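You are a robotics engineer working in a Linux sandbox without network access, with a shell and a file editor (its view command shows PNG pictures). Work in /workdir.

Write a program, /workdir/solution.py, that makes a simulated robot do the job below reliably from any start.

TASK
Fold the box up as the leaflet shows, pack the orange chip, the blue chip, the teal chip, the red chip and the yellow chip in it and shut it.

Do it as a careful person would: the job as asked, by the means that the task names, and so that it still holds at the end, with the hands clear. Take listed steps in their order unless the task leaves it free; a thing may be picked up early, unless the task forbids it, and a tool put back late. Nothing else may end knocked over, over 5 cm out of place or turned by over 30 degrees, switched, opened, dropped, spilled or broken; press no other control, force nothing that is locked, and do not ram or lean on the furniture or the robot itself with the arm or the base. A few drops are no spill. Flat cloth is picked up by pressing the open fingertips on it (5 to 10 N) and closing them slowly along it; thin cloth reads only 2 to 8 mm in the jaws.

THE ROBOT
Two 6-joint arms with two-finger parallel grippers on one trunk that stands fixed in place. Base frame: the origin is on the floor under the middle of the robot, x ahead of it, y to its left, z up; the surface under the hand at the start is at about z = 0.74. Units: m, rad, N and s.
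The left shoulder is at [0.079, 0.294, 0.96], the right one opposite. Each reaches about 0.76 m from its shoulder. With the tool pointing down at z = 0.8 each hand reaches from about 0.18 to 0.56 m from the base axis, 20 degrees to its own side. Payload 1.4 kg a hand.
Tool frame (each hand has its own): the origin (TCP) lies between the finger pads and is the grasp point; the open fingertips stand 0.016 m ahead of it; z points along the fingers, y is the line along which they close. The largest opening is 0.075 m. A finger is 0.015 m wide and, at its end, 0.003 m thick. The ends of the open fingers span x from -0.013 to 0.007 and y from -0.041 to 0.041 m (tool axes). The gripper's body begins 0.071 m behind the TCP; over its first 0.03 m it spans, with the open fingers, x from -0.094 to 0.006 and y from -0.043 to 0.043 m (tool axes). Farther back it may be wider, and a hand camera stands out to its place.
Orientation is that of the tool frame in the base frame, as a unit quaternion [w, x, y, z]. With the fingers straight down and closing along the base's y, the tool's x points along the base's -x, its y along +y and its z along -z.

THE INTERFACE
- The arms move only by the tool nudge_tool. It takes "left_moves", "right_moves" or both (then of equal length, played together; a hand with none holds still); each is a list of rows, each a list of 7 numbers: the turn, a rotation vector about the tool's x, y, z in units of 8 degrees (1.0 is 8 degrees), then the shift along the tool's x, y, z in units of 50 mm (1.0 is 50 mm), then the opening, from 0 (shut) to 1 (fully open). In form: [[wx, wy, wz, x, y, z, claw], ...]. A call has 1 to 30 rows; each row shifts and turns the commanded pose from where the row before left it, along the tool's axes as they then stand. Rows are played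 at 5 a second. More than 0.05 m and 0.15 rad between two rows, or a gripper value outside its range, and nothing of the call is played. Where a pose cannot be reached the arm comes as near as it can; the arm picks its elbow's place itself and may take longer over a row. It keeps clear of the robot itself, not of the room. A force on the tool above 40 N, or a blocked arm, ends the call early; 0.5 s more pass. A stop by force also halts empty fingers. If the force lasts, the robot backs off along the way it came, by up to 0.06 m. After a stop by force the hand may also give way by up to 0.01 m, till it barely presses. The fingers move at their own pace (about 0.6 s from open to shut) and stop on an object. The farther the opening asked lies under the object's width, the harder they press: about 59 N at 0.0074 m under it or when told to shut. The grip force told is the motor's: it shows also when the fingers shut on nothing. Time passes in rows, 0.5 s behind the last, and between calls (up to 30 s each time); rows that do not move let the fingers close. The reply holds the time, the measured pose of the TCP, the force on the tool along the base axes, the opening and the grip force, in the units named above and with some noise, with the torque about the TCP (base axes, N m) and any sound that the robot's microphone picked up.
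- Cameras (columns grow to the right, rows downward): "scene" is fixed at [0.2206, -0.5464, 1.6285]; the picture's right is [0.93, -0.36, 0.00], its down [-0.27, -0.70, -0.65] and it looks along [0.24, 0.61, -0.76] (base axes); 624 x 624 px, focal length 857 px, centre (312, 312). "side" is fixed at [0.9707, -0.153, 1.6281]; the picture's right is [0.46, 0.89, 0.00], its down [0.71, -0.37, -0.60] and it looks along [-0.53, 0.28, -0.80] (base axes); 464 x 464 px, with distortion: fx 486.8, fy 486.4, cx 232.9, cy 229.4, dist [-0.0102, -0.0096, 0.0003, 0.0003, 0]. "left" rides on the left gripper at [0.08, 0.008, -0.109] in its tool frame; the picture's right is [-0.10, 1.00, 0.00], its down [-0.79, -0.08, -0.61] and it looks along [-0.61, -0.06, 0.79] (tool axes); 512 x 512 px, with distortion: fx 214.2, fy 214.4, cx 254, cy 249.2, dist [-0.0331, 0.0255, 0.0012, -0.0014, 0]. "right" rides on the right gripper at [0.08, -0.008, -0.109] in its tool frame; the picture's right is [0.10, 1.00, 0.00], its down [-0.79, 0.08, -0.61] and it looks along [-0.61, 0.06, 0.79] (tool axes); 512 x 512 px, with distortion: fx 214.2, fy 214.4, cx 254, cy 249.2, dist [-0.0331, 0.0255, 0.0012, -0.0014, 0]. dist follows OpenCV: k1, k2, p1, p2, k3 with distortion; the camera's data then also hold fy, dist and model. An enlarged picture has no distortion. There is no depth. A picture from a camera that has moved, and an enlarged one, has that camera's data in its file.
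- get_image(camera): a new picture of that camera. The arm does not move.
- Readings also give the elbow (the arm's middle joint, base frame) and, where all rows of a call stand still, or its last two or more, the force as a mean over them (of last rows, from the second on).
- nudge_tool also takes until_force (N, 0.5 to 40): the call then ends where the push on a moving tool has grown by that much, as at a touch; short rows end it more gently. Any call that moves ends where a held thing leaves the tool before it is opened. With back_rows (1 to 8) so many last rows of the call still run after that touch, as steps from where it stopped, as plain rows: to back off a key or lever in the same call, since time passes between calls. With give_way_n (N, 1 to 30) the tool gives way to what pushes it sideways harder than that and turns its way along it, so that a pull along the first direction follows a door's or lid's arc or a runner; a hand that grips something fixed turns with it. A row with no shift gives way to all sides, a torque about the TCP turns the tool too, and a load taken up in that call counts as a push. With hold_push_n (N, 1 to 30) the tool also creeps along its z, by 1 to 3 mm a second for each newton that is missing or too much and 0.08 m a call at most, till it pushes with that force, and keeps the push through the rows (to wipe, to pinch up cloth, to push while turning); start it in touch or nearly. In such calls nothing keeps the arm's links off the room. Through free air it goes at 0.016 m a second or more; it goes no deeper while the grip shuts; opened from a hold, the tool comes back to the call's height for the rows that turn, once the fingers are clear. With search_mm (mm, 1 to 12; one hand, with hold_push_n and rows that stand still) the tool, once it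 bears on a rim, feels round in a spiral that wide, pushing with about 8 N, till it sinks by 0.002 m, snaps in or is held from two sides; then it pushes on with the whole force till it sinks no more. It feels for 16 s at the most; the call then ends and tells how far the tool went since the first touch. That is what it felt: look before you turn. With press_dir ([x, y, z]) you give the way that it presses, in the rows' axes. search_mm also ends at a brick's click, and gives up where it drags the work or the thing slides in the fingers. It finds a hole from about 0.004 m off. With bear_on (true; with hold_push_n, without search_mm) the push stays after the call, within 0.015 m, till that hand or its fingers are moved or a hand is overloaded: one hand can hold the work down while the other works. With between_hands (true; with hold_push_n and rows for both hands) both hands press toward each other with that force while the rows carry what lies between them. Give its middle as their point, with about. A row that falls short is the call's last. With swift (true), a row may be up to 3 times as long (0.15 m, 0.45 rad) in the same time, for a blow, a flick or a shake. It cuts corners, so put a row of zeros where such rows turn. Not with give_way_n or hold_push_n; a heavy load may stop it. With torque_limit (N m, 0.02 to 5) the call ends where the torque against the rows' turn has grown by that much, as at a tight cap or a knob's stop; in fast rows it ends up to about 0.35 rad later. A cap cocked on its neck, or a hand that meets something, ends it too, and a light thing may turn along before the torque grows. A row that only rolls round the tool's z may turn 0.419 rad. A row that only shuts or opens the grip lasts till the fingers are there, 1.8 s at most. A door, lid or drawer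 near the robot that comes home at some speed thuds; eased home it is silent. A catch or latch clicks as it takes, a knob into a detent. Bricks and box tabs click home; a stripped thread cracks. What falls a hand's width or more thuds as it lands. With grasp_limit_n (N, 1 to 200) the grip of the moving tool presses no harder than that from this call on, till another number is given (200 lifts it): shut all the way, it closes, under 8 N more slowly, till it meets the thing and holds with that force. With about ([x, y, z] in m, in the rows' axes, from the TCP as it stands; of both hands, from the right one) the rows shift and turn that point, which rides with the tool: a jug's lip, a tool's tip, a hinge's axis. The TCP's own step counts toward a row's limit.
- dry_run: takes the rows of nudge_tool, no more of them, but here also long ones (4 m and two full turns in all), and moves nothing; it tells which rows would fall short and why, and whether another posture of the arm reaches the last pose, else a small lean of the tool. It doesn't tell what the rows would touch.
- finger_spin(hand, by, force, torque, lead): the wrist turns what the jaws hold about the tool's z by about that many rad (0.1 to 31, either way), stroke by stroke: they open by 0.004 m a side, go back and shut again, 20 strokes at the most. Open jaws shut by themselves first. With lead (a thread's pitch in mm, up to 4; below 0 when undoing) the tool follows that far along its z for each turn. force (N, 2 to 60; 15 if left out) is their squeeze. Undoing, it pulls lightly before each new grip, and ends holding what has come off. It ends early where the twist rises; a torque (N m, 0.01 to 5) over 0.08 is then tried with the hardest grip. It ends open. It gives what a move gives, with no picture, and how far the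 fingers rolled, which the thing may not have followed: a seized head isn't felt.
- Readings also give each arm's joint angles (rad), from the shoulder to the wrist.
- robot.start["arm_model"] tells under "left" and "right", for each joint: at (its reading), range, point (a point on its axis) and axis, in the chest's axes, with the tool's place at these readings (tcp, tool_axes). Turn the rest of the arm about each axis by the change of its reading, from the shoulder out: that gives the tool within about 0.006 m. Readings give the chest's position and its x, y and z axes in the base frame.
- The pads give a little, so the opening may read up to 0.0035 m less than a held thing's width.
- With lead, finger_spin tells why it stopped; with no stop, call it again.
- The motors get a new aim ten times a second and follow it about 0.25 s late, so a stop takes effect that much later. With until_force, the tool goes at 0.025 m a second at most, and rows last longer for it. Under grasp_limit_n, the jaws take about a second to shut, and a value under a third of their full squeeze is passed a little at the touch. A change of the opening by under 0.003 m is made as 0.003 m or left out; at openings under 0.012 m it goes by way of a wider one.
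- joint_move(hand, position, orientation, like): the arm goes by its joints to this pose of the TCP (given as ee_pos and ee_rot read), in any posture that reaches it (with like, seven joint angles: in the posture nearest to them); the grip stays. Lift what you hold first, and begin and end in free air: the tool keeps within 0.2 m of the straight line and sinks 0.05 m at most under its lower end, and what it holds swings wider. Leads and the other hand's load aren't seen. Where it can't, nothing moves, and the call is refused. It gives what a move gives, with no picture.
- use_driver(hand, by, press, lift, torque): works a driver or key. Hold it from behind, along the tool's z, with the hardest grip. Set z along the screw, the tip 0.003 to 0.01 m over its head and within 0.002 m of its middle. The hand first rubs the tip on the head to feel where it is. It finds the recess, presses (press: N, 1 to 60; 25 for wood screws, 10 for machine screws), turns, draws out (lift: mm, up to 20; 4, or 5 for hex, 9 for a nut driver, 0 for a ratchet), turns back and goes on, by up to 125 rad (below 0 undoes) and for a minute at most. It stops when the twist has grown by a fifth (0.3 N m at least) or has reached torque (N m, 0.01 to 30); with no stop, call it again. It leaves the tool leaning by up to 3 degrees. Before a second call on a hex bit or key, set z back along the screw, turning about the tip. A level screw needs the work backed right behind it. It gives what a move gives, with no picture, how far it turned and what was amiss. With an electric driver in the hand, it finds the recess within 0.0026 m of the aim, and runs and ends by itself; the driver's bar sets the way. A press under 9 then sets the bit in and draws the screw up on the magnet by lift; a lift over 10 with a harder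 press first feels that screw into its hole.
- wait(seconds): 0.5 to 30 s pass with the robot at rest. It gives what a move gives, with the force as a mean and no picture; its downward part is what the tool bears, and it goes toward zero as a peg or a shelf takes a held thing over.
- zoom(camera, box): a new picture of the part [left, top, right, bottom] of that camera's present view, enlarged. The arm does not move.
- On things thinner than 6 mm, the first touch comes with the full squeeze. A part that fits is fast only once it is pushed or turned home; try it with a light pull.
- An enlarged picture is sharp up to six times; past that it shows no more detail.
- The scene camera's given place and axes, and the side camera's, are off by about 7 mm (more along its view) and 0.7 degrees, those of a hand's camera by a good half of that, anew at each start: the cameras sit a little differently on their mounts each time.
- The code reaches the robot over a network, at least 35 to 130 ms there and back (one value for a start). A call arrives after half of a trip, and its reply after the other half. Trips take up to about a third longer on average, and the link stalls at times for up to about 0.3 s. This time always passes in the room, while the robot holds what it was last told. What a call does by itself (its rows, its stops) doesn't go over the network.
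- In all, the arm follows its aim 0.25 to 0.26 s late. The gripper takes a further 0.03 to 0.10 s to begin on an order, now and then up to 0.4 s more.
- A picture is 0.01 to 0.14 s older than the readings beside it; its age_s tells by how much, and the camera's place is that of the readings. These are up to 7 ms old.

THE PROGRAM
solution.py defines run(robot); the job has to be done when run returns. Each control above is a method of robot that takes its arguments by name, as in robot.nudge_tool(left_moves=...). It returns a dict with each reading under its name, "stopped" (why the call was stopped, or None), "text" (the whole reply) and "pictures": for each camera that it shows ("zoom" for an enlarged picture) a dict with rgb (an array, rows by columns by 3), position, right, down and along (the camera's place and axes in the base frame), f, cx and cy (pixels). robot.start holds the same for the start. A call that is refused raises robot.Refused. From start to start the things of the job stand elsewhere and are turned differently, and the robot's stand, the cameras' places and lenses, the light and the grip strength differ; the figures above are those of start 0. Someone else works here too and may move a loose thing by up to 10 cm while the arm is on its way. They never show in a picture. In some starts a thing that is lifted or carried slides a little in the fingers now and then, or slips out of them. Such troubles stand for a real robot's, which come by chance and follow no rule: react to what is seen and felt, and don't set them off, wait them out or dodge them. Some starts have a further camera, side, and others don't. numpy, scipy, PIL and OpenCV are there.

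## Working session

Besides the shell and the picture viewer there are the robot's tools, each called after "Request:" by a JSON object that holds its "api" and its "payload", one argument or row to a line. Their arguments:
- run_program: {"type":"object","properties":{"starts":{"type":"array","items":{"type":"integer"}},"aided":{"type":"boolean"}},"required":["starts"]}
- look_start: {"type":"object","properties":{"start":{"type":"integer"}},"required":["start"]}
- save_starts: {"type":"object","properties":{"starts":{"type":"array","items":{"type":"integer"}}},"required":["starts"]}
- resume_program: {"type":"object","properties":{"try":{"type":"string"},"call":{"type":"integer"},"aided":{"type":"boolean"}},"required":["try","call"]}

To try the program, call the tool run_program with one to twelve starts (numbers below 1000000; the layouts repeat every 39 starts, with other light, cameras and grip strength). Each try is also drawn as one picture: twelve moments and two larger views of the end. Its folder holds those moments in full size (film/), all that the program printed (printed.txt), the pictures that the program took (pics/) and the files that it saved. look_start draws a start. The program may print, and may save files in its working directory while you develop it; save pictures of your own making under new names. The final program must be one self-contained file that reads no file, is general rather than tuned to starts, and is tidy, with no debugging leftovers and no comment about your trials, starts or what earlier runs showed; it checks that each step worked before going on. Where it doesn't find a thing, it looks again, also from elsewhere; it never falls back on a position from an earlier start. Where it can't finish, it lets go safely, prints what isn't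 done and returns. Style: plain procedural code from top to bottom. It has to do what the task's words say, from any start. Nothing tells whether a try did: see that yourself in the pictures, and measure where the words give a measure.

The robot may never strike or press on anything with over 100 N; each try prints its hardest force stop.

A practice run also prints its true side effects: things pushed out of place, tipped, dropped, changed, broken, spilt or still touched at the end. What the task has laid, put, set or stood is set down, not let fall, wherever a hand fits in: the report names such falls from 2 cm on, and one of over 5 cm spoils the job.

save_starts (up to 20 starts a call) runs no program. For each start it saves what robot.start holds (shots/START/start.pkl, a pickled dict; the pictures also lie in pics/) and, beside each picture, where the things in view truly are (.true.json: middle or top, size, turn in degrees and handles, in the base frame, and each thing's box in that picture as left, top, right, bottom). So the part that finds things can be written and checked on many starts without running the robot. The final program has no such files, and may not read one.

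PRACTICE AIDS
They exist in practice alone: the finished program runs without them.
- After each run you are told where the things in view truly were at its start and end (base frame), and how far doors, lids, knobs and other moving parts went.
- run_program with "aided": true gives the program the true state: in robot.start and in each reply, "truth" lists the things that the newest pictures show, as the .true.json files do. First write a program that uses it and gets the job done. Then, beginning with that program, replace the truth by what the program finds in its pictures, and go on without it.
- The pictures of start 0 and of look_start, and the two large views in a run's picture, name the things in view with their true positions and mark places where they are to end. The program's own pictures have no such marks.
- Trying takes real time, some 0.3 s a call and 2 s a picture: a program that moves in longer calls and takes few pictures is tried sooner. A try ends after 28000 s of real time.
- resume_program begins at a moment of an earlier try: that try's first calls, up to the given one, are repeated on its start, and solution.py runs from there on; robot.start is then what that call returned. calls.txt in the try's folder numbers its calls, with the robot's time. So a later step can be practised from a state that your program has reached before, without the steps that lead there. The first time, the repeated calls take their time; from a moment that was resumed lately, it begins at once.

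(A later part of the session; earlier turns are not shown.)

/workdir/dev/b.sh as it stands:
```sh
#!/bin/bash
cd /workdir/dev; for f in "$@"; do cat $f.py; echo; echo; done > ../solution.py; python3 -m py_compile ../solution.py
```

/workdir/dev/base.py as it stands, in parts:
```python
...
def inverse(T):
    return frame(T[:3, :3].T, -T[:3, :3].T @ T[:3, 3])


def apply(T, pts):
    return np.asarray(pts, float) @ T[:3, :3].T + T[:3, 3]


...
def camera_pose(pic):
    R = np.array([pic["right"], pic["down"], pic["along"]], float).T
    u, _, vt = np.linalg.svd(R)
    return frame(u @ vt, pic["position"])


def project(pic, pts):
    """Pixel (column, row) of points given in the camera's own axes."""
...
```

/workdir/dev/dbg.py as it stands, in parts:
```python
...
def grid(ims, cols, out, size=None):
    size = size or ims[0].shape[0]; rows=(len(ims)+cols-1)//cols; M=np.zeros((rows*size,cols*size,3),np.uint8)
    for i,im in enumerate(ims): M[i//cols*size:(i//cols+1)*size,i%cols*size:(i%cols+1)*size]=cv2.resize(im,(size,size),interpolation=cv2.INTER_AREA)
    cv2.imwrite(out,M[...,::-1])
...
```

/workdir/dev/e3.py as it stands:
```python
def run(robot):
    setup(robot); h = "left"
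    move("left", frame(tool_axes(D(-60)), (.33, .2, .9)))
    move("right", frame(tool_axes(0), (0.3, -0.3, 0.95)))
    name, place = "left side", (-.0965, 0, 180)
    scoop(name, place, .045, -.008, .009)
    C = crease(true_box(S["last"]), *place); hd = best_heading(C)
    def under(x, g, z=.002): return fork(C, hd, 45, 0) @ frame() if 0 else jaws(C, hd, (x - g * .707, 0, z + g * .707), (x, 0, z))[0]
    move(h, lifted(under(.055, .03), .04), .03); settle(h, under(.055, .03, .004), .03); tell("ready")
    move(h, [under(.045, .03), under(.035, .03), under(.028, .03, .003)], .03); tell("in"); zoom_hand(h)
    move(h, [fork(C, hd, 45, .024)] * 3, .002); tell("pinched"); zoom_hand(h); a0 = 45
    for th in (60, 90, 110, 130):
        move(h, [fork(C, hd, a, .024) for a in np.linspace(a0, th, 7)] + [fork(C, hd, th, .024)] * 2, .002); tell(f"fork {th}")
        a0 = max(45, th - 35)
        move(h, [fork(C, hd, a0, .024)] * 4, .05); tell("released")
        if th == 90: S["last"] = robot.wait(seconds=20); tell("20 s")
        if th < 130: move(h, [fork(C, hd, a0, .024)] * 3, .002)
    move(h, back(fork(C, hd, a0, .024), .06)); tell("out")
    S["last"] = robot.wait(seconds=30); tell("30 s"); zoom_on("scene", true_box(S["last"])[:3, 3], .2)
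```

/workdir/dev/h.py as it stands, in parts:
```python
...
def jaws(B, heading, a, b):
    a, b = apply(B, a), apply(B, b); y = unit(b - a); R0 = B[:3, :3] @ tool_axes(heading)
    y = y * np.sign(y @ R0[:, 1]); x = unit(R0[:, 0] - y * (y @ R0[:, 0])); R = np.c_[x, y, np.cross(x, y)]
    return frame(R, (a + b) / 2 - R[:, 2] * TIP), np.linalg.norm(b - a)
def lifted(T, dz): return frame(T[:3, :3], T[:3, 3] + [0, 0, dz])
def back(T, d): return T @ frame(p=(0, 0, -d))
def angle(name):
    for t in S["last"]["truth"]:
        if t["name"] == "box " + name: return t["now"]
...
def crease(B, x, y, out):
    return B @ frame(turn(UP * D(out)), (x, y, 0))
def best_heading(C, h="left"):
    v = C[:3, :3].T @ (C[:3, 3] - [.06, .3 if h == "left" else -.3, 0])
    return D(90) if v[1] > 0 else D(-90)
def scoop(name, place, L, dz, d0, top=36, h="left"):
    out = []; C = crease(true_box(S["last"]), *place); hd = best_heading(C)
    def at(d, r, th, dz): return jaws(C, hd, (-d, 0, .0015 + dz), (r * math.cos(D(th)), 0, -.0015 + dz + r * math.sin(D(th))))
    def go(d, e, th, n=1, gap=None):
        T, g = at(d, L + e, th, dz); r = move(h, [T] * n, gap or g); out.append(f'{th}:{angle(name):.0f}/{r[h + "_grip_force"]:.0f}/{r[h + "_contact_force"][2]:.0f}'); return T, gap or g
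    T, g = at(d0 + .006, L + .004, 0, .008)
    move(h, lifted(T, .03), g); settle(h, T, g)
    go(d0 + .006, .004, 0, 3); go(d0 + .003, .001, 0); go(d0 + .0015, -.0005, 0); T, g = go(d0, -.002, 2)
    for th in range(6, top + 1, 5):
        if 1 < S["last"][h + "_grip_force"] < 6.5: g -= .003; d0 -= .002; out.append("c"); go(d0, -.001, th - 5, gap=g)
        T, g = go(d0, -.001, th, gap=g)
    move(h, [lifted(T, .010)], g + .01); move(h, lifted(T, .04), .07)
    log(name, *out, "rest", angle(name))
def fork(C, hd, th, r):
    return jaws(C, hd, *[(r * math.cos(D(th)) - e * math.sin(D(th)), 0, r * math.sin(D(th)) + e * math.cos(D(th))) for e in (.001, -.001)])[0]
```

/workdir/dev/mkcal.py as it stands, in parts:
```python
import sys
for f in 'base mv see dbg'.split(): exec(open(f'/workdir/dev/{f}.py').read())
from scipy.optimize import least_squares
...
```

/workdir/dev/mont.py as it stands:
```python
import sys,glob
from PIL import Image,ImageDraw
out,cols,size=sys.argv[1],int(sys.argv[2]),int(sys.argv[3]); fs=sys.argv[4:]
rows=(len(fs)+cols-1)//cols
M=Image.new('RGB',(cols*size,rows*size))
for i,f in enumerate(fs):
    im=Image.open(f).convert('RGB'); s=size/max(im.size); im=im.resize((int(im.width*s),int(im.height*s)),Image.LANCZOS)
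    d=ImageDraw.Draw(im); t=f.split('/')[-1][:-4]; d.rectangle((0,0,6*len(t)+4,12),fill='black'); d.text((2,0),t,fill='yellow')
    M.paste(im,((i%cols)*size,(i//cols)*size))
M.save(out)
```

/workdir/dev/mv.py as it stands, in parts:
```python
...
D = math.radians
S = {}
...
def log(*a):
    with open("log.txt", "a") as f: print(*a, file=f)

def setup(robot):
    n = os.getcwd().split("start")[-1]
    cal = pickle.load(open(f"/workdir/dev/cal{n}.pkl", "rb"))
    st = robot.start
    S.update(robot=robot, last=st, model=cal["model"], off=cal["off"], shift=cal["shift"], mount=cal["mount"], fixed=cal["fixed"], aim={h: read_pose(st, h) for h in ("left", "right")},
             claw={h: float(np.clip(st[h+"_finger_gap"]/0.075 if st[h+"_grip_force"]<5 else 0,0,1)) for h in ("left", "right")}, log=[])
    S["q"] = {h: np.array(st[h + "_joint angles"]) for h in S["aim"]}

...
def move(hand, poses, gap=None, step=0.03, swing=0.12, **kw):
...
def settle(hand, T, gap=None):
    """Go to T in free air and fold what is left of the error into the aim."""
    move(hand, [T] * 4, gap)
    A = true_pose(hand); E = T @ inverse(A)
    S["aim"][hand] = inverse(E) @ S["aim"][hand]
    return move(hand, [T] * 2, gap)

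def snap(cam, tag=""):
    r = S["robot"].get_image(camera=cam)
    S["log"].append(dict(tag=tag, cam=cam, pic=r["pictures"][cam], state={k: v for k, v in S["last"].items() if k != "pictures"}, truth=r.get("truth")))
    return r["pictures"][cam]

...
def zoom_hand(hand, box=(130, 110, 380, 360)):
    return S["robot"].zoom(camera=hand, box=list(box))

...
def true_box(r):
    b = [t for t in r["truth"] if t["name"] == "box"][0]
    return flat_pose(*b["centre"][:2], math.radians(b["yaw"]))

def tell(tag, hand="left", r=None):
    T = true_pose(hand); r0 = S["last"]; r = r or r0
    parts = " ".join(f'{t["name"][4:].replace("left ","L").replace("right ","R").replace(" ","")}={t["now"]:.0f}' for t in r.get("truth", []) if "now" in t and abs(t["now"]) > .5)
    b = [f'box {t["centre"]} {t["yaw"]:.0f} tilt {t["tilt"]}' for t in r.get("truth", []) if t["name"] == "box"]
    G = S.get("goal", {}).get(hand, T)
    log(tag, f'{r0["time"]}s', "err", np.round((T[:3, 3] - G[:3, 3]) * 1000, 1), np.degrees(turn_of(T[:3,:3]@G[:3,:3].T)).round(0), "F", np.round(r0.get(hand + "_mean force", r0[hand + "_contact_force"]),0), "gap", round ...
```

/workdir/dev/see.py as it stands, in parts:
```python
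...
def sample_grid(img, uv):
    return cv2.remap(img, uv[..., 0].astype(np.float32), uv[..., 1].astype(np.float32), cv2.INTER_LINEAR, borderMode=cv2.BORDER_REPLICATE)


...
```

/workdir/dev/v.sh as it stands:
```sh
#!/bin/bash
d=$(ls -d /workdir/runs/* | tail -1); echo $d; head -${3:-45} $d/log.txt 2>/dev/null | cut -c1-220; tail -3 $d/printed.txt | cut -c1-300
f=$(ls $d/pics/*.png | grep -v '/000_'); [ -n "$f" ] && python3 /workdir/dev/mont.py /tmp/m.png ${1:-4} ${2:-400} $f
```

```bash
cd /workdir; dev/v.sh 3 400
```

```text
/workdir/runs/019_start12
left side 0:0/0/23 0:0/4/23 0:0/6/25 2:1/14/20 6:5/13/17 11:10/12/17 16:16/10/16 21:21/8/16 26:26/6/15 c 26:7/0/15 31:7/0/12 36:7/0/10 rest 6.7
   > left hand out of reach, approached as far as the arm can: row 11 (row 11: the arm would meet the robot's body; short by 0.004 m and 0.122 rad)
   > left hand out of reach, approached as far as the arm can: row 1 (row 1: the arm would meet the robot's body; short by 0.01 m and 0.035 rad)
   > left hand out of reach, approached as far as the arm can: row 1 (row 1: the arm would meet the robot's body; short by 0.019 m and 0.087 rad)
ready 27.8s err [ 4.6  1.2 28.8] [ 0.  7. -1.] F [1. 1. 3.] gap 30.4 0.1  Lside=7 box [0.392, 0.09, 0.742] 3 tilt 0
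   > left hand out of reach, approached as far as the arm can: row 1 (row 1: the arm would meet the robot's body; short by 0.015 m and 0.052 rad)
in 28.6s err [-22.4  -0.3  29.8] [ 0.  7. -1.] F [ 2. -0.  3.] gap 30.4 0.1  Lside=7 box [0.392, 0.09, 0.742] 3 tilt 0
   > left hand out of reach, approached as far as the arm can: row 1 (row 1: the arm would meet the robot's body; short by 0.016 m and 0.052 rad)
pinched 30.2s err [-22.    0.5  26.1] [ 0.  7. -0.] F [-1.  1.  2.] gap 2.7 0.0  Lside=7 box [0.392, 0.09, 0.742] 3 tilt 0
   > left hand out of reach, approached as far as the arm can: row 1 (row 1: the arm would meet the robot's body; short by 0.017 m and 0.052 rad)
    if S["stops"] > 5: raise RuntimeError("too many stops")
                       ^^^^^^^^^^^^^^^^^^^^^^^^^^^^^^^^^^^^
RuntimeError: too many stops
```

```bash
cd /workdir; python3 - <<'EOF'
s=open('dev/h.py').read()
a=s.index("    for th in range(6, top"); b=s.index("    move(h, [lifted(T, .010)], g + .01); move(h, lifted(T, .04), .07)\n    log(name")
s=s[:a]+'''    for ths in ((5, 9, 13, 18), (23, 28, 32), (36, 40)):
        Ts = [at(d0, L - .001, th, dz)[0] for th in ths]; r = move(h, Ts, g); T = Ts[-1]
        out.append(f'{ths[-1]}:{angle(name):.0f}/{r[h + "_grip_force"]:.0f}/{r[h + "_contact_force"][2]:.0f}')
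'''+s[b:]
open('dev/h.py','w').write(s)
s=open('dev/e3.py').read()
s=s.replace('name, place = "left side", (-.0965, 0, 180)','name, place = "lid flap", (0, .2422, 90)').replace('.045, -.008, .009','.0366, -.008, .003')
s=s.replace('.055','.047').replace('under(.045, .03), under(.035, .03), under(.028, .03, .003)','under(.037, .03), under(.028, .03), under(.022, .03, .003)').replace('.024','.02')
open('dev/e3.py','w').write(s)
EOF
dev/b.sh base mv h e3
```

```text
(no output)
```

Request:
{"api": "run_program", "payload": {
  "starts": [12],
  "aided": true
}}

```text
start 12: the program ran to its end; ended at 109 s after 36 calls; force stops 0; side effects: none; picture: runs/020_start12/film.png
truly, at the start (base frame, m): box middle [0.392, 0.09, 0.741], turned 3.0 degrees; orange chip middle [0.257, -0.189, 0.757], turned -89.0 degrees; box inside top [0.392, 0.092, 0.743], turned 3.0 degrees; blue chip middle [0.297, -0.281, 0.757], turned -94.0 degrees; teal chip middle [0.345, -0.193, 0.757], turned -92.0 degrees; red chip middle [0.385, -0.284, 0.757], turned -88.0 degrees; yellow chip middle [0.433, -0.196, 0.757], turned -95.0 degrees; chip board middle [0.343, -0.238, 0.744], turned -92.0 degrees; box left front ear middle [0.278, -0.011, 0.741], turned to -0.0 degrees (shut 90.0, open 0.0); box left side middle [0.273, 0.083, 0.741], turned to 0.0 degrees (shut 90.0, open 0.0); box front wall middle [0.397, -0.002, 0.741], turned to -0.0 degrees (shut 90.0, open 0.0); box wall top middle [0.398, -0.028, 0.741], turned to -0.0 degrees (shut 90.0, open 0.0); box inner wall middle [0.4, -0.053, 0.741], turned to 0.0 degrees (shut 90.0, open 0.0); box left back ear middle [0.268, 0.174, 0.741], turned to 0.0 degrees (shut 90.0, open 0.0); yellow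 cloth middle [0.461, -0.409, 0.757], its own corners [[0.449, -0.427, 0.754], [0.337, -0.405, 0.749], [0.501, -0.349, 0.741], [0.576, -0.455, 0.741]], 28% lying open; box back wall middle [0.386, 0.182, 0.741], turned to -0.0 degrees (shut 90.0, open 0.0)
truly, at the end (base frame, m): box middle [0.393, 0.066, 0.742], turned 3.0 degrees; orange chip middle [0.257, -0.189, 0.757], turned -89.0 degrees; box inside top [0.393, 0.068, 0.743], turned 3.0 degrees; blue chip middle [0.297, -0.281, 0.757], turned -94.0 degrees; teal chip middle [0.345, -0.193, 0.757], turned -92.0 degrees; red chip middle [0.385, -0.284, 0.757], turned -88.0 degrees; yellow chip middle [0.433, -0.196, 0.757], turned -95.0 degrees; box lid flap middle [0.379, 0.326, 0.743], turned to 4.2 degrees (shut 90.0, open 0.0); box lid middle [0.383, 0.244, 0.742], turned to 0.0 degrees (shut 90.0, open 0.0); box left lid wing middle [0.275, 0.241, 0.742], turned to 0.2 degrees (shut 90.0, open 0.0); box right lid wing middle [0.492, 0.253, 0.742], turned to 0.1 degrees (shut 90.0, open 0.0); box back wall middle [0.388, 0.158, 0.742], turned to -0.0 degrees (shut 90.0, open 0.0); chip board middle [0.343, -0.238, 0.744], turned -92.0 degrees; box left back ear middle [0.269, 0.151, 0.742], turned to 0.0 degrees (shut 90.0, open 0.0); box right back ear middle [0.507, 0.163, 0.742], turned to 0.0 degrees (shut 90.0, open 0.0); yellow cloth middle [0.461, -0.409, 0.757], its own corners [[0.449, -0.427, 0.754], [0.337, -0.405, 0.749], [0.501, -0.349, 0.741], [0.576, -0.455, 0.741]], 28% lying open
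truly, parts that move: box left front ear turns from 90 (shut) to 0 (open) degrees: -0 at the start, -0 to -0 on the way, -0 at the end; box left side turns from 90 (shut) to 0 (open) degrees: 0 at the start, 0 to 0 on the way, 0 at the end; box front wall turns from 90 (shut) to 0 (open) degrees: -0 at the start, -0 to -0 on the way, -0 at the end; box wall top turns from 90 (shut) to 0 (open) degrees: -0 at the start, -0 to -0 on the way, -0 at the end; box inner wall turns from 90 (shut) to 0 (open) degrees: 0 at the start, 0 to 0 on the way, 0 at the end; box left back ear turns from 90 (shut) to 0 (open) degrees: 0 at the start, 0 to 0 on the way, 0 at the end; box back wall turns from 90 (shut) to 0 (open) degrees: -0 at the start, -0 to -0 on the way, -0 at the end; box left lid wing turns from 90 (shut) to 0 (open) degrees: 0 at the start, 0 to 0.2 on the way, 0.2 at the end
```

```bash
cd /workdir; dev/v.sh 3 400
```

```text
/workdir/runs/020_start12
lid flap 0:0/0/16 0:0/2/15 0:0/4/15 2:1/8/15 18:17/6/15 32:4/0/12 40:4/0/9 rest 3.9
ready 25.9s err [-0.6 -0.3 -1. ] [-0. -0.  0.] F [-3. -2.  2.] gap 29.6 0.1  lidflap=4 box [0.392, 0.087, 0.742] 3 tilt 0
in 27.3s err [-2.2 -0.3 -3.3] [ 0. -0. -1.] F [ 1.  2. -1.] gap 29.6 0.1  lidflap=4 box [0.393, 0.072, 0.741] 3 tilt 0
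pinched 28.7s err [ 0.7 -0.5 -3.4] [ 0. -1. -0.] F [-1. -1. -1.] gap 1.3 0.0  lidflap=4 box [0.393, 0.066, 0.742] 3 tilt 0
fork 60 31.3s err [ 0.1 -3.3 -2.7] [-1. -1. -0.] F [ 3.  2. -2.] gap 1.3 0.0  lidflap=4 box [0.393, 0.066, 0.742] 3 tilt 0
released 33.1s err [3.3 0.7 2.1] [ 0. -1.  1.] F [-0.  3.  9.] gap 50.0 0.1  lidflap=4 box [0.393, 0.066, 0.742] 3 tilt 0
fork 90 38.2s err [ 0.  -2.5 -2.4] [-1. -0. -1.] F [ 1.  1. -1.] gap 2.1 0.1  lidflap=4 box [0.393, 0.066, 0.742] 3 tilt 0
released 40.7s err [ 3.3  1.2 -2.2] [ 1. -1.  0.] F [-1.  0.  2.] gap 50.0 0.0  lidflap=4 box [0.393, 0.066, 0.742] 3 tilt 0
20 s 61.3s err [ 2.1  0.6 -2.7] [ 1. -1.  0.] F [-0. -0.  1.] gap 50.0 0.0  lidflap=4 box [0.393, 0.066, 0.742] 3 tilt 0
fork 110 66.7s err [ 2.8 -3.1 -1.3] [-1. -1. -0.] F [-4.  0.  1.] gap 2.3 0.0  lidflap=4 box [0.393, 0.066, 0.742] 3 tilt 0
released 69.1s err [ 2.5  0.8 -1.7] [ 0. -1.  0.] F [-3. -1.  1.] gap 50.4 0.0  lidflap=4 box [0.393, 0.066, 0.742] 3 tilt 0
fork 130 74.4s err [ 2.4 -3.2 -2. ] [-1. -1. -0.] F [-3.  1.  1.] gap 1.7 0.0  lidflap=4 box [0.393, 0.066, 0.742] 3 tilt 0
released 76.9s err [ 0.   0.1 -2. ] [-0. -0.  0.] F [ 3.  0. -2.] gap 50.4 0.1  lidflap=4 box [0.393, 0.066, 0.742] 3 tilt 0
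out 78.1s err [ 3.4  1.2 -4.4] [-0. -1. -0.] F [-0. -1. -2.] gap 50.4 0.1  lidflap=4 box [0.393, 0.066, 0.742] 3 tilt 0
30 s 108.8s err [ 1.   0.7 -2.5] [-0. -1. -0.] F [ 1.  0. -1.] gap 50.4 0.1  lidflap=4 box [0.393, 0.066, 0.742] 3 tilt 0
```

```bash
cd /workdir; cat >> dev/h.py <<'EOF'
def rescoop(name, place, L, dz, top=50, h="left"):
    out = []; C = crease(true_box(S["last"]), *place); hd = best_heading(C)
    def at(d, r, th, dz): return jaws(C, hd, (-d, 0, .0015 + dz), (r * math.cos(D(th)), 0, -.0015 + dz + r * math.sin(D(th))))
    def go(*rows):
        P = [at(d, L + e, th, dz) for d, e, th in rows]; r = move(h, [p[0] for p in P], [p[1] for p in P])
        out.append(f'{rows[-1][2]}:{angle(name):.0f}/{r[h + "_grip_force"]:.0f}/{r[h + "_contact_force"][2]:.0f}'); return P[-1]
    T, g = at(.020, L + .004, 0, .008)
    move(h, lifted(T, .03), g); settle(h, T, g)
    go(*[(.020, .004, 0)] * 3); go((.017, .001, 0)); go((.0155, -.0005, 0), (.014, -.002, 1))
    for a in range(0, top, 10): T, g = go((.014 - .00022 * (a + 5), -.002, a + 5), (.014 - .00022 * (a + 10), -.002, a + 10))
    move(h, [lifted(T, .010)], g + .01); move(h, lifted(T, .04), .07)
    log(name, *out, "rest", angle(name))
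EOF
sed -i 's/    C = crease(true_box(S\["last"\]), \*place); hd = best_heading(C)$/    rescoop(name, place, .0366, -.009)\n&/' dev/e3.py; dev/b.sh base mv h e3
```

```text
(no output)
```

Request:
{"api": "run_program", "payload": {
  "starts": [12],
  "aided": true
}}

```text
start 12: the program ran to its end; ended at 124 s after 49 calls; force stops 0; side effects: none; picture: runs/021_start12/film.png
truly, at the start (base frame, m): box middle [0.392, 0.09, 0.741], turned 3.0 degrees; orange chip middle [0.257, -0.189, 0.757], turned -89.0 degrees; box inside top [0.392, 0.092, 0.743], turned 3.0 degrees; blue chip middle [0.297, -0.281, 0.757], turned -94.0 degrees; teal chip middle [0.345, -0.193, 0.757], turned -92.0 degrees; red chip middle [0.385, -0.284, 0.757], turned -88.0 degrees; yellow chip middle [0.433, -0.196, 0.757], turned -95.0 degrees; chip board middle [0.343, -0.238, 0.744], turned -92.0 degrees; box left front ear middle [0.278, -0.011, 0.741], turned to -0.0 degrees (shut 90.0, open 0.0); box left side middle [0.273, 0.083, 0.741], turned to 0.0 degrees (shut 90.0, open 0.0); box front wall middle [0.397, -0.002, 0.741], turned to -0.0 degrees (shut 90.0, open 0.0); box wall top middle [0.398, -0.028, 0.741], turned to -0.0 degrees (shut 90.0, open 0.0); box inner wall middle [0.4, -0.053, 0.741], turned to 0.0 degrees (shut 90.0, open 0.0); box left back ear middle [0.268, 0.174, 0.741], turned to 0.0 degrees (shut 90.0, open 0.0); yellow cloth middle [0.461, -0.409, 0.757], its own corners [[0.449, -0.427, 0.754], [0.337, -0.405, 0.749], [0.501, -0.349, 0.741], [0.576, -0.455, 0.741]], 28% lying open; box back wall middle [0.386, 0.182, 0.741], turned to -0.0 degrees (shut 90.0, open 0.0)
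truly, at the end (base frame, m): box middle [0.383, 0.039, 0.742], turned 3.0 degrees; orange chip middle [0.257, -0.189, 0.757], turned -89.0 degrees; box inside top [0.383, 0.04, 0.743], turned 3.0 degrees; blue chip middle [0.297, -0.281, 0.757], turned -94.0 degrees; teal chip middle [0.345, -0.193, 0.757], turned -92.0 degrees; red chip middle [0.385, -0.284, 0.757], turned -88.0 degrees; yellow chip middle [0.433, -0.196, 0.757], turned -95.0 degrees; box lid flap middle [0.371, 0.298, 0.746], turned to 15.1 degrees (shut 90.0, open 0.0); box lid middle [0.375, 0.217, 0.742], turned to -0.4 degrees (shut 90.0, open 0.0); box right lid wing middle [0.484, 0.225, 0.742], turned to 0.2 degrees (shut 90.0, open 0.0); box left lid wing middle [0.266, 0.214, 0.742], turned to 0.2 degrees (shut 90.0, open 0.0); box back wall middle [0.379, 0.13, 0.742], turned to -0.1 degrees (shut 90.0, open 0.0); chip board middle [0.343, -0.238, 0.744], turned -92.0 degrees; box right back ear middle [0.498, 0.135, 0.742], turned to 0.3 degrees (shut 90.0, open 0.0); box left back ear middle [0.26, 0.124, 0.742], turned to 0.2 degrees (shut 90.0, open 0.0); yellow cloth middle [0.461, -0.409, 0.757], its own corners [[0.449, -0.427, 0.754], [0.337, -0.405, 0.749], [0.501, -0.349, 0.741], [0.576, -0.455, 0.741]], 28% lying open
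truly, parts that move: box left front ear turns from 90 (shut) to 0 (open) degrees: -0 at the start, -0 to -0 on the way, -0 at the end; box left side turns from 90 (shut) to 0 (open) degrees: 0 at the start, 0 to 0.1 on the way, 0.1 at the end; box front wall turns from 90 (shut) to 0 (open) degrees: -0 at the start, -0 to -0 on the way, -0 at the end; box wall top turns from 90 (shut) to 0 (open) degrees: -0 at the start, -0 to -0 on the way, -0 at the end; box inner wall turns from 90 (shut) to 0 (open) degrees: 0 at the start, 0 to 0 on the way, 0 at the end; box left back ear turns from 90 (shut) to 0 (open) degrees: 0 at the start, 0 to 0.2 on the way, 0.2 at the end; box back wall turns from 90 (shut) to 0 (open) degrees: -0 at the start, -0.1 to -0 on the way, -0.1 at the end; box left lid wing turns from 90 (shut) to 0 (open) degrees: 0 at the start, 0 to 0.2 on the way, 0.2 at the end
```

```bash
cd /workdir; dev/v.sh 3 400
```

```text
/workdir/runs/021_start12
lid flap 0:0/0/16 0:0/1/16 0:0/3/16 2:1/10/16 18:18/8/14 32:6/0/13 40:6/0/11 rest 6.1
lid flap 0:6/0/22 0:6/4/22 1:6/8/20 10:17/14/18 20:28/8/20 30:39/6/18 40:16/0/14 50:16/0/10 rest 16.2
ready 43.1s err [ 1.1  0.8 -0.9] [-0. -0. -0.] F [-4. -2.  1.] gap 30.2 0.0  lidflap=16 box [0.391, 0.087, 0.742] 3 tilt 0
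in 44.4s err [-1.7  1.4 -3.1] [-0.  0. -1.] F [ 3.  4. -0.] gap 30.2 0.0  lidflap=16 box [0.392, 0.083, 0.742] 3 tilt 0
pinched 45.8s err [-0.6 -4.   1. ] [-2.  0.  0.] F [0. 0. 0.] gap 2.1 42.8  lidflap=41 box [0.391, 0.076, 0.742] 3 tilt 0
   > stopped in row 2 (left hand): the held thing left the tool; the commanded pose is now the measured one
fork 60 47.3s err [-0.8  2.1 -4. ] [-16.  -1.   0.] F [-1. -0.  1.] gap 2.1 42.3 stopped in row 2 (left hand): the held thing left the tool; the commanded pose is now the measured one lidflap=42 box [0.391, 0.076, 0.742]
released 48.7s err [ 0.1 -3.7  2.6] [-1.  0.  0.] F [-2. -2.  1.] gap 49.6 0.1  lidflap=19 box [0.391, 0.073, 0.742] 3 tilt 0
   > stopped in row 13 (left hand): the held thing left the tool; the commanded pose is now the measured one
fork 90 54.0s err [-1.7 -1.5 -0.6] [-2.  0. -1.] F [ 2.  1. -1.] gap 1.1 0.0 stopped in row 13 (left hand): the held thing left the tool; the commanded pose is now the measured one lidflap=16 box [0.385, 0.04, 0.742] 2 t
released 56.2s err [0.9 2.  0.4] [ 1. -0.  0.] F [-3. -1.  1.] gap 50.0 0.0  lidflap=16 box [0.385, 0.04, 0.742] 2 tilt 0
20 s 76.8s err [1.1 1.9 0.2] [ 1. -0.  0.] F [-2. -1.  1.] gap 50.0 0.0  lidflap=16 box [0.385, 0.04, 0.742] 2 tilt 0
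fork 110 82.2s err [ 1.4 -1.2 -0.2] [-1. -0. -0.] F [-3.  1.  1.] gap 1.5 0.1  lidflap=16 box [0.385, 0.04, 0.742] 2 tilt 0
released 84.6s err [0.9 1.8 0.9] [ 1. -0.  0.] F [-3. -1.  1.] gap 50.0 0.0  lidflap=16 box [0.385, 0.04, 0.742] 2 tilt 0
fork 130 89.9s err [ 0.9 -2.  -0.4] [-1. -0. -0.] F [-3.  1.  1.] gap 1.7 0.0  lidflap=16 box [0.385, 0.04, 0.742] 2 tilt 0
released 92.4s err [-1.8  1.6 -0.4] [0. 0. 1.] F [ 3. -0. -1.] gap 50.0 0.0  lidflap=15 box [0.383, 0.039, 0.742] 3 tilt 0
out 93.6s err [ 3.2  1.9 -2.5] [ 0. -1. -0.] F [-1. -1. -2.] gap 50.0 0.1  lidflap=15 box [0.383, 0.039, 0.742] 3 tilt 0
30 s 124.2s err [ 1.3  1.6 -0.2] [ 0. -0. -0.] F [ 1.  0. -1.] gap 50.0 0.1  lidflap=15 box [0.383, 0.039, 0.742] 3 tilt 0
```

```bash
cd /workdir; cat > dev/e3.py <<'EOF'
def run(robot):
    setup(robot); h = "left"; S["claw"][h] = 1
    name, place = "lid flap", (0, .2422, 90)
    C = crease(true_box(S["last"]), *place); hd = best_heading(C)
    def under(x, g, z=.002): return jaws(C, hd, (x - g * .707, 0, z + g * .707), (x, 0, z))[0]
    settle(h, lifted(under(.047, .025), .02), .025); settle(h, under(.047, .025, .004), .025); tell("ready")
    move(h, [under(.037, .025), under(.030, .025), under(.027, .025, .002)], .025); tell("in")
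    P = [(.026, .019, .002), (.024, .013, .003), (.021, .008, .006), (.018, .005, .010)]
    for p in P: move(h, under(*p), p[1]); tell("closing")
    zoom_hand(h); a0 = 45; r = .02
    for th in (60, 90, 110, 130):
        move(h, [fork(C, hd, a, r) for a in np.linspace(a0, th, 7)] + [fork(C, hd, th, r)] * 2, .005); tell(f"fork {th}")
        if th == 60: a0 = th; continue
        a0 = max(45, th - 35); r = .01
        move(h, [fork(C, hd, a0, .02)] * 4, .04); tell("released")
        if th == 90: S["last"] = robot.wait(seconds=20); tell("20 s")
        C = crease(true_box(S["last"]), *place); a0 = angle(name)
        if th < 130: move(h, [fork(C, hd, a0, r)] * 3, .04); move(h, [fork(C, hd, a0, r)] * 3, .005)
    move(h, back(fork(C, hd, a0, .02), .06)); tell("out")
    S["last"] = robot.wait(seconds=30); tell("30 s")
EOF
dev/b.sh base mv h e3; cut -c1-60 runs/021_start12/calls.txt | sed -n '22,27p'
```

```text
22 29.7 s nudge_tool
23 31.3 s nudge_tool
24 32.9 s nudge_tool
25 34.6 s nudge_tool
26 35.9 s nudge_tool
27 37.0 s nudge_tool
```

Request:
{"api": "resume_program", "payload": {
  "try": "021_start12",
  "call": 27,
  "aided": true
}}

```text
start 12: the program ran to its end; ended at 132 s after 24 calls; force stops 3, the hardest at 45 N; side effects: sb board was pushed out of place; picture: runs/022_start12/film.png
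truly, at the start (base frame, m): box middle [0.392, 0.09, 0.741], turned 3.0 degrees; orange chip middle [0.257, -0.189, 0.757], turned -89.0 degrees; box inside top [0.392, 0.092, 0.743], turned 3.0 degrees; blue chip middle [0.297, -0.281, 0.757], turned -94.0 degrees; teal chip middle [0.345, -0.193, 0.757], turned -92.0 degrees; red chip middle [0.385, -0.284, 0.757], turned -88.0 degrees; yellow chip middle [0.433, -0.196, 0.757], turned -95.0 degrees; chip board middle [0.343, -0.238, 0.744], turned -92.0 degrees; box left front ear middle [0.278, -0.011, 0.741], turned to -0.0 degrees (shut 90.0, open 0.0); box left side middle [0.273, 0.083, 0.741], turned to 0.0 degrees (shut 90.0, open 0.0); box front wall middle [0.397, -0.002, 0.741], turned to -0.0 degrees (shut 90.0, open 0.0); box wall top middle [0.398, -0.028, 0.741], turned to -0.0 degrees (shut 90.0, open 0.0); box inner wall middle [0.4, -0.053, 0.741], turned to 0.0 degrees (shut 90.0, open 0.0); box left back ear middle [0.268, 0.174, 0.741], turned to 0.0 degrees (shut 90.0, open 0.0); yellow cloth middle [0.461, -0.409, 0.757], its own corners [[0.449, -0.427, 0.754], [0.337, -0.405, 0.749], [0.501, -0.349, 0.741], [0.576, -0.455, 0.741]], 28% lying open; box back wall middle [0.386, 0.182, 0.741], turned to -0.0 degrees (shut 90.0, open 0.0)
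truly, at the end (base frame, m): box middle [0.387, -0.048, 0.742], turned -1.0 degrees; orange chip middle [0.251, -0.257, 0.757], turned -88.0 degrees; box inside top [0.387, -0.046, 0.743], turned -1.0 degrees; blue chip middle [0.293, -0.348, 0.757], turned -93.0 degrees; teal chip middle [0.339, -0.258, 0.757], turned -91.0 degrees; red chip middle [0.381, -0.349, 0.757], turned -87.0 degrees; yellow chip middle [0.426, -0.26, 0.757], turned -93.0 degrees; box lid flap middle [0.39, 0.21, 0.75], turned to 27.1 degrees (shut 90.0, open 0.0); box lid middle [0.389, 0.13, 0.742], turned to 0.2 degrees (shut 90.0, open 0.0); box left lid wing middle [0.281, 0.134, 0.742], turned to 0.3 degrees (shut 90.0, open 0.0); box right lid wing middle [0.498, 0.132, 0.742], turned to 0.3 degrees (shut 90.0, open 0.0); chip board middle [0.338, -0.305, 0.744], turned -91.0 degrees; box back wall middle [0.388, 0.044, 0.742], turned to -0.2 degrees (shut 90.0, open 0.0); box inner wall middle [0.386, -0.191, 0.742], turned to -0.1 degrees (shut 90.0, open 0.0); box left back ear middle [0.269, 0.044, 0.742], turned to 0.1 degrees (shut 90.0, open 0.0); box right back ear middle [0.507, 0.042, 0.742], turned to 0.1 degrees (shut 90.0, open 0.0)
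truly, parts that move: box left front ear turns from 90 (shut) to 0 (open) degrees: -0 at the start, -0 to -0 on the way, -0 at the end; box left side turns from 90 (shut) to 0 (open) degrees: 0 at the start, 0 to 0.1 on the way, 0.1 at the end; box front wall turns from 90 (shut) to 0 (open) degrees: -0 at the start, -0 to -0 on the way, -0 at the end; box wall top turns from 90 (shut) to 0 (open) degrees: -0 at the start, -0 to -0 on the way, -0 at the end; box inner wall turns from 90 (shut) to 0 (open) degrees: 0 at the start, -0.1 to 0 on the way, -0.1 at the end; box left back ear turns from 90 (shut) to 0 (open) degrees: 0 at the start, 0 to 0.1 on the way, 0.1 at the end; box back wall turns from 90 (shut) to 0 (open) degrees: -0 at the start, -0.2 to 5.4 on the way, -0.2 at the end; box left lid wing turns from 90 (shut) to 0 (open) degrees: 0 at the start, 0 to 0.3 on the way, 0.3 at the end
```

```bash
cd /workdir; dev/v.sh 3 400
```

```text
/workdir/runs/022_start12
ready 44.6s err [-0.4  0.  -1.4] [-0. -0. -0.] F [ 2.  2. -3.] gap 25.4 0.0  lidflap=16 box [0.391, 0.087, 0.742] 3 tilt 0
in 45.9s err [-1.3  1.5 -2.3] [ 0. -0. -1.] F [ 2.  2. -1.] gap 25.4 0.1  lidflap=16 box [0.391, 0.087, 0.742] 3 tilt 0
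closing 47.3s err [-0.2  0.4 -0.9] [ 0. -0. -0.] F [ 0. -1. -0.] gap 19.3 0.0  lidflap=16 box [0.392, 0.084, 0.741] 3 tilt 0
closing 48.6s err [ 0.3  0.  -2. ] [ 0. -0. -0.] F [ 1.  0. -0.] gap 13.4 0.0  lidflap=16 box [0.392, 0.082, 0.741] 3 tilt 0
closing 50.0s err [ 1.1  1.1 -2.9] [ 0. -0. -0.] F [ 0.  1. -1.] gap 8.8 0.1  lidflap=16 box [0.392, 0.08, 0.741] 3 tilt 0
closing 51.4s err [ 0.6  0.6 -3.1] [-0. -0. -0.] F [ 3.  3. -0.] gap 6.3 5.5  lidflap=22 box [0.391, 0.078, 0.741] 3 tilt 0
fork 60 54.0s err [-0.3 -3.7  0.4] [-2. -0.  0.] F [ 3.  2. -2.] gap 6.5 7.3  lidflap=30 lid=2 box [0.39, 0.068, 0.741] 3 tilt 0
   > stopped in row 7 (left hand): the held thing left the tool; the commanded pose is now the measured one
fork 90 56.0s err [-0.  -4.8  0.1] [-4. -0. -1.] F [ 2. -1.  0.] gap 6.9 11.0 stopped in row 7 (left hand): the held thing left the tool; the commanded pose is now the measured one lidflap=49 box [0.386, 0.058, 0.742] 2 
released 58.3s err [ 1.2  1.4 -0.5] [ 1. -0.  0.] F [-3. -1.  1.] gap 39.9 0.2  lidflap=27 box [0.386, 0.058, 0.742] 2 tilt 0
20 s 78.9s err [ 1.6  1.9 -0.3] [ 1. -0.  0.] F [-2. -1.  1.] gap 39.9 0.1  lidflap=27 box [0.386, 0.058, 0.742] 2 tilt 0
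   > stopped in row 6 (left hand): the force on the tool passed its limit at 43 N (the readings are from after the stop); the commanded pose is now the measured one
fork 110 87.3s err [-1.8  9.2 -0.5] [ 2.  1. -2.] F [-3.  4.  2.] gap 5.5 0.0  lidflap=24 box [0.388, 0.022, 0.741] 3 tilt 0
released 89.7s err [-0.8  4.2 -2.2] [ 2.  0. -0.] F [-2. -0.  1.] gap 40.3 0.0  lidflap=20 box [0.385, 0.008, 0.741] 2 tilt 0
   > stopped in row 8 (left hand): the force on the tool passed its limit at 45 N (the readings are from after the stop); the commanded pose is now the measured one
   > stopped in row 6 (left hand): the force on the tool passed its limit at 40 N (the readings are from after the stop); the commanded pose is now the measured one
   > the left forearm leant on something, up to 11 N stopped in row 4 (left hand): the arm was blocked; the commanded pose is now the measured one
fork 130 95.4s err [  1.   48.9 -11.7] [-106.   -3.    0.] F [-2. -2.  2.] gap 4.6 0.1 stopped in row 4 (left hand): the arm was blocked; the commanded pose is now the measured one lidflap=26 lid=1 backwall=1 box [0.386,
released 98.8s err [-0.4  3.   0.8] [ 1.  1. -1.] F [-2.  3.  1.] gap 39.5 0.1  lidflap=41 lid=8 backwall=5 box [0.387, -0.048, 0.742] -1 tilt 0
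out 101.1s err [ 0.6  3.7 -3.9] [2. 1. 1.] F [-2. -2.  1.] gap 39.7 0.2  lidflap=27 box [0.387, -0.048, 0.742] -1 tilt 0
30 s 131.7s err [-0.4  1.5 -1.4] [1. 1. 0.] F [-2. -1.  1.] gap 39.7 0.0  lidflap=27 box [0.387, -0.048, 0.742] -1 tilt 0
```

```bash
cd /workdir
cat > /tmp/a.py <<'EOF'
import json,glob
for f in 'base mv see dbg'.split(): exec(open(f'/workdir/dev/{f}.py').read())
ims=[]; N=230; sc=1.15/N
xs,ys=np.meshgrid(1.0-np.arange(N)*sc*.87,0.8-np.arange(N)*sc*1.1,indexing='ij')
P=np.dstack([xs,ys,np.full_like(xs,.74)])
def px(p): return (int((0.8-p[1])/sc/1.1),int((1.0-p[0])/sc/.87))
for n in range(39):
    st=pickle.load(open(f'shots/{n}/start.pkl','rb')); out=np.zeros((N,N,3),np.uint8); best=np.full((N,N),-9.)
    for cam in ('left','right','scene','side'):
        p=st['pictures'][cam]; c=apply(inverse(camera_pose(p)),P); uv=project(p,c); s=p['rgb'].shape[0]
        ok=(c[...,2]>.05)&(uv.min(-1)>0)&(uv.max(-1)<s-1); im=sample_grid(p['rgb'],uv).astype(float)
        w=(im[...,0]-im[...,2])/(im.sum(-1)+30); w=np.minimum(w,.12)+(.02 if cam in('scene','side') else -.06)
        m=ok&(w>best); out[m]=im[m]; best[m]=w[m]
    for y,r,col in ((.3,.45,(0,255,0)),(-.3,.62,(0,255,255))):
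        cv2.polylines(out,[np.array([px((.06+r*math.cos(a),y+r*math.sin(a))) for a in np.linspace(-1.6,1.6,40)])],False,col,1)
    cv2.putText(out,str(n),(2,12),0,.45,(255,255,0),1); ims.append(out)
grid(ims,8,'/tmp/m.png',230)
EOF
python3 /tmp/a.py
```

```text
(no output)
```

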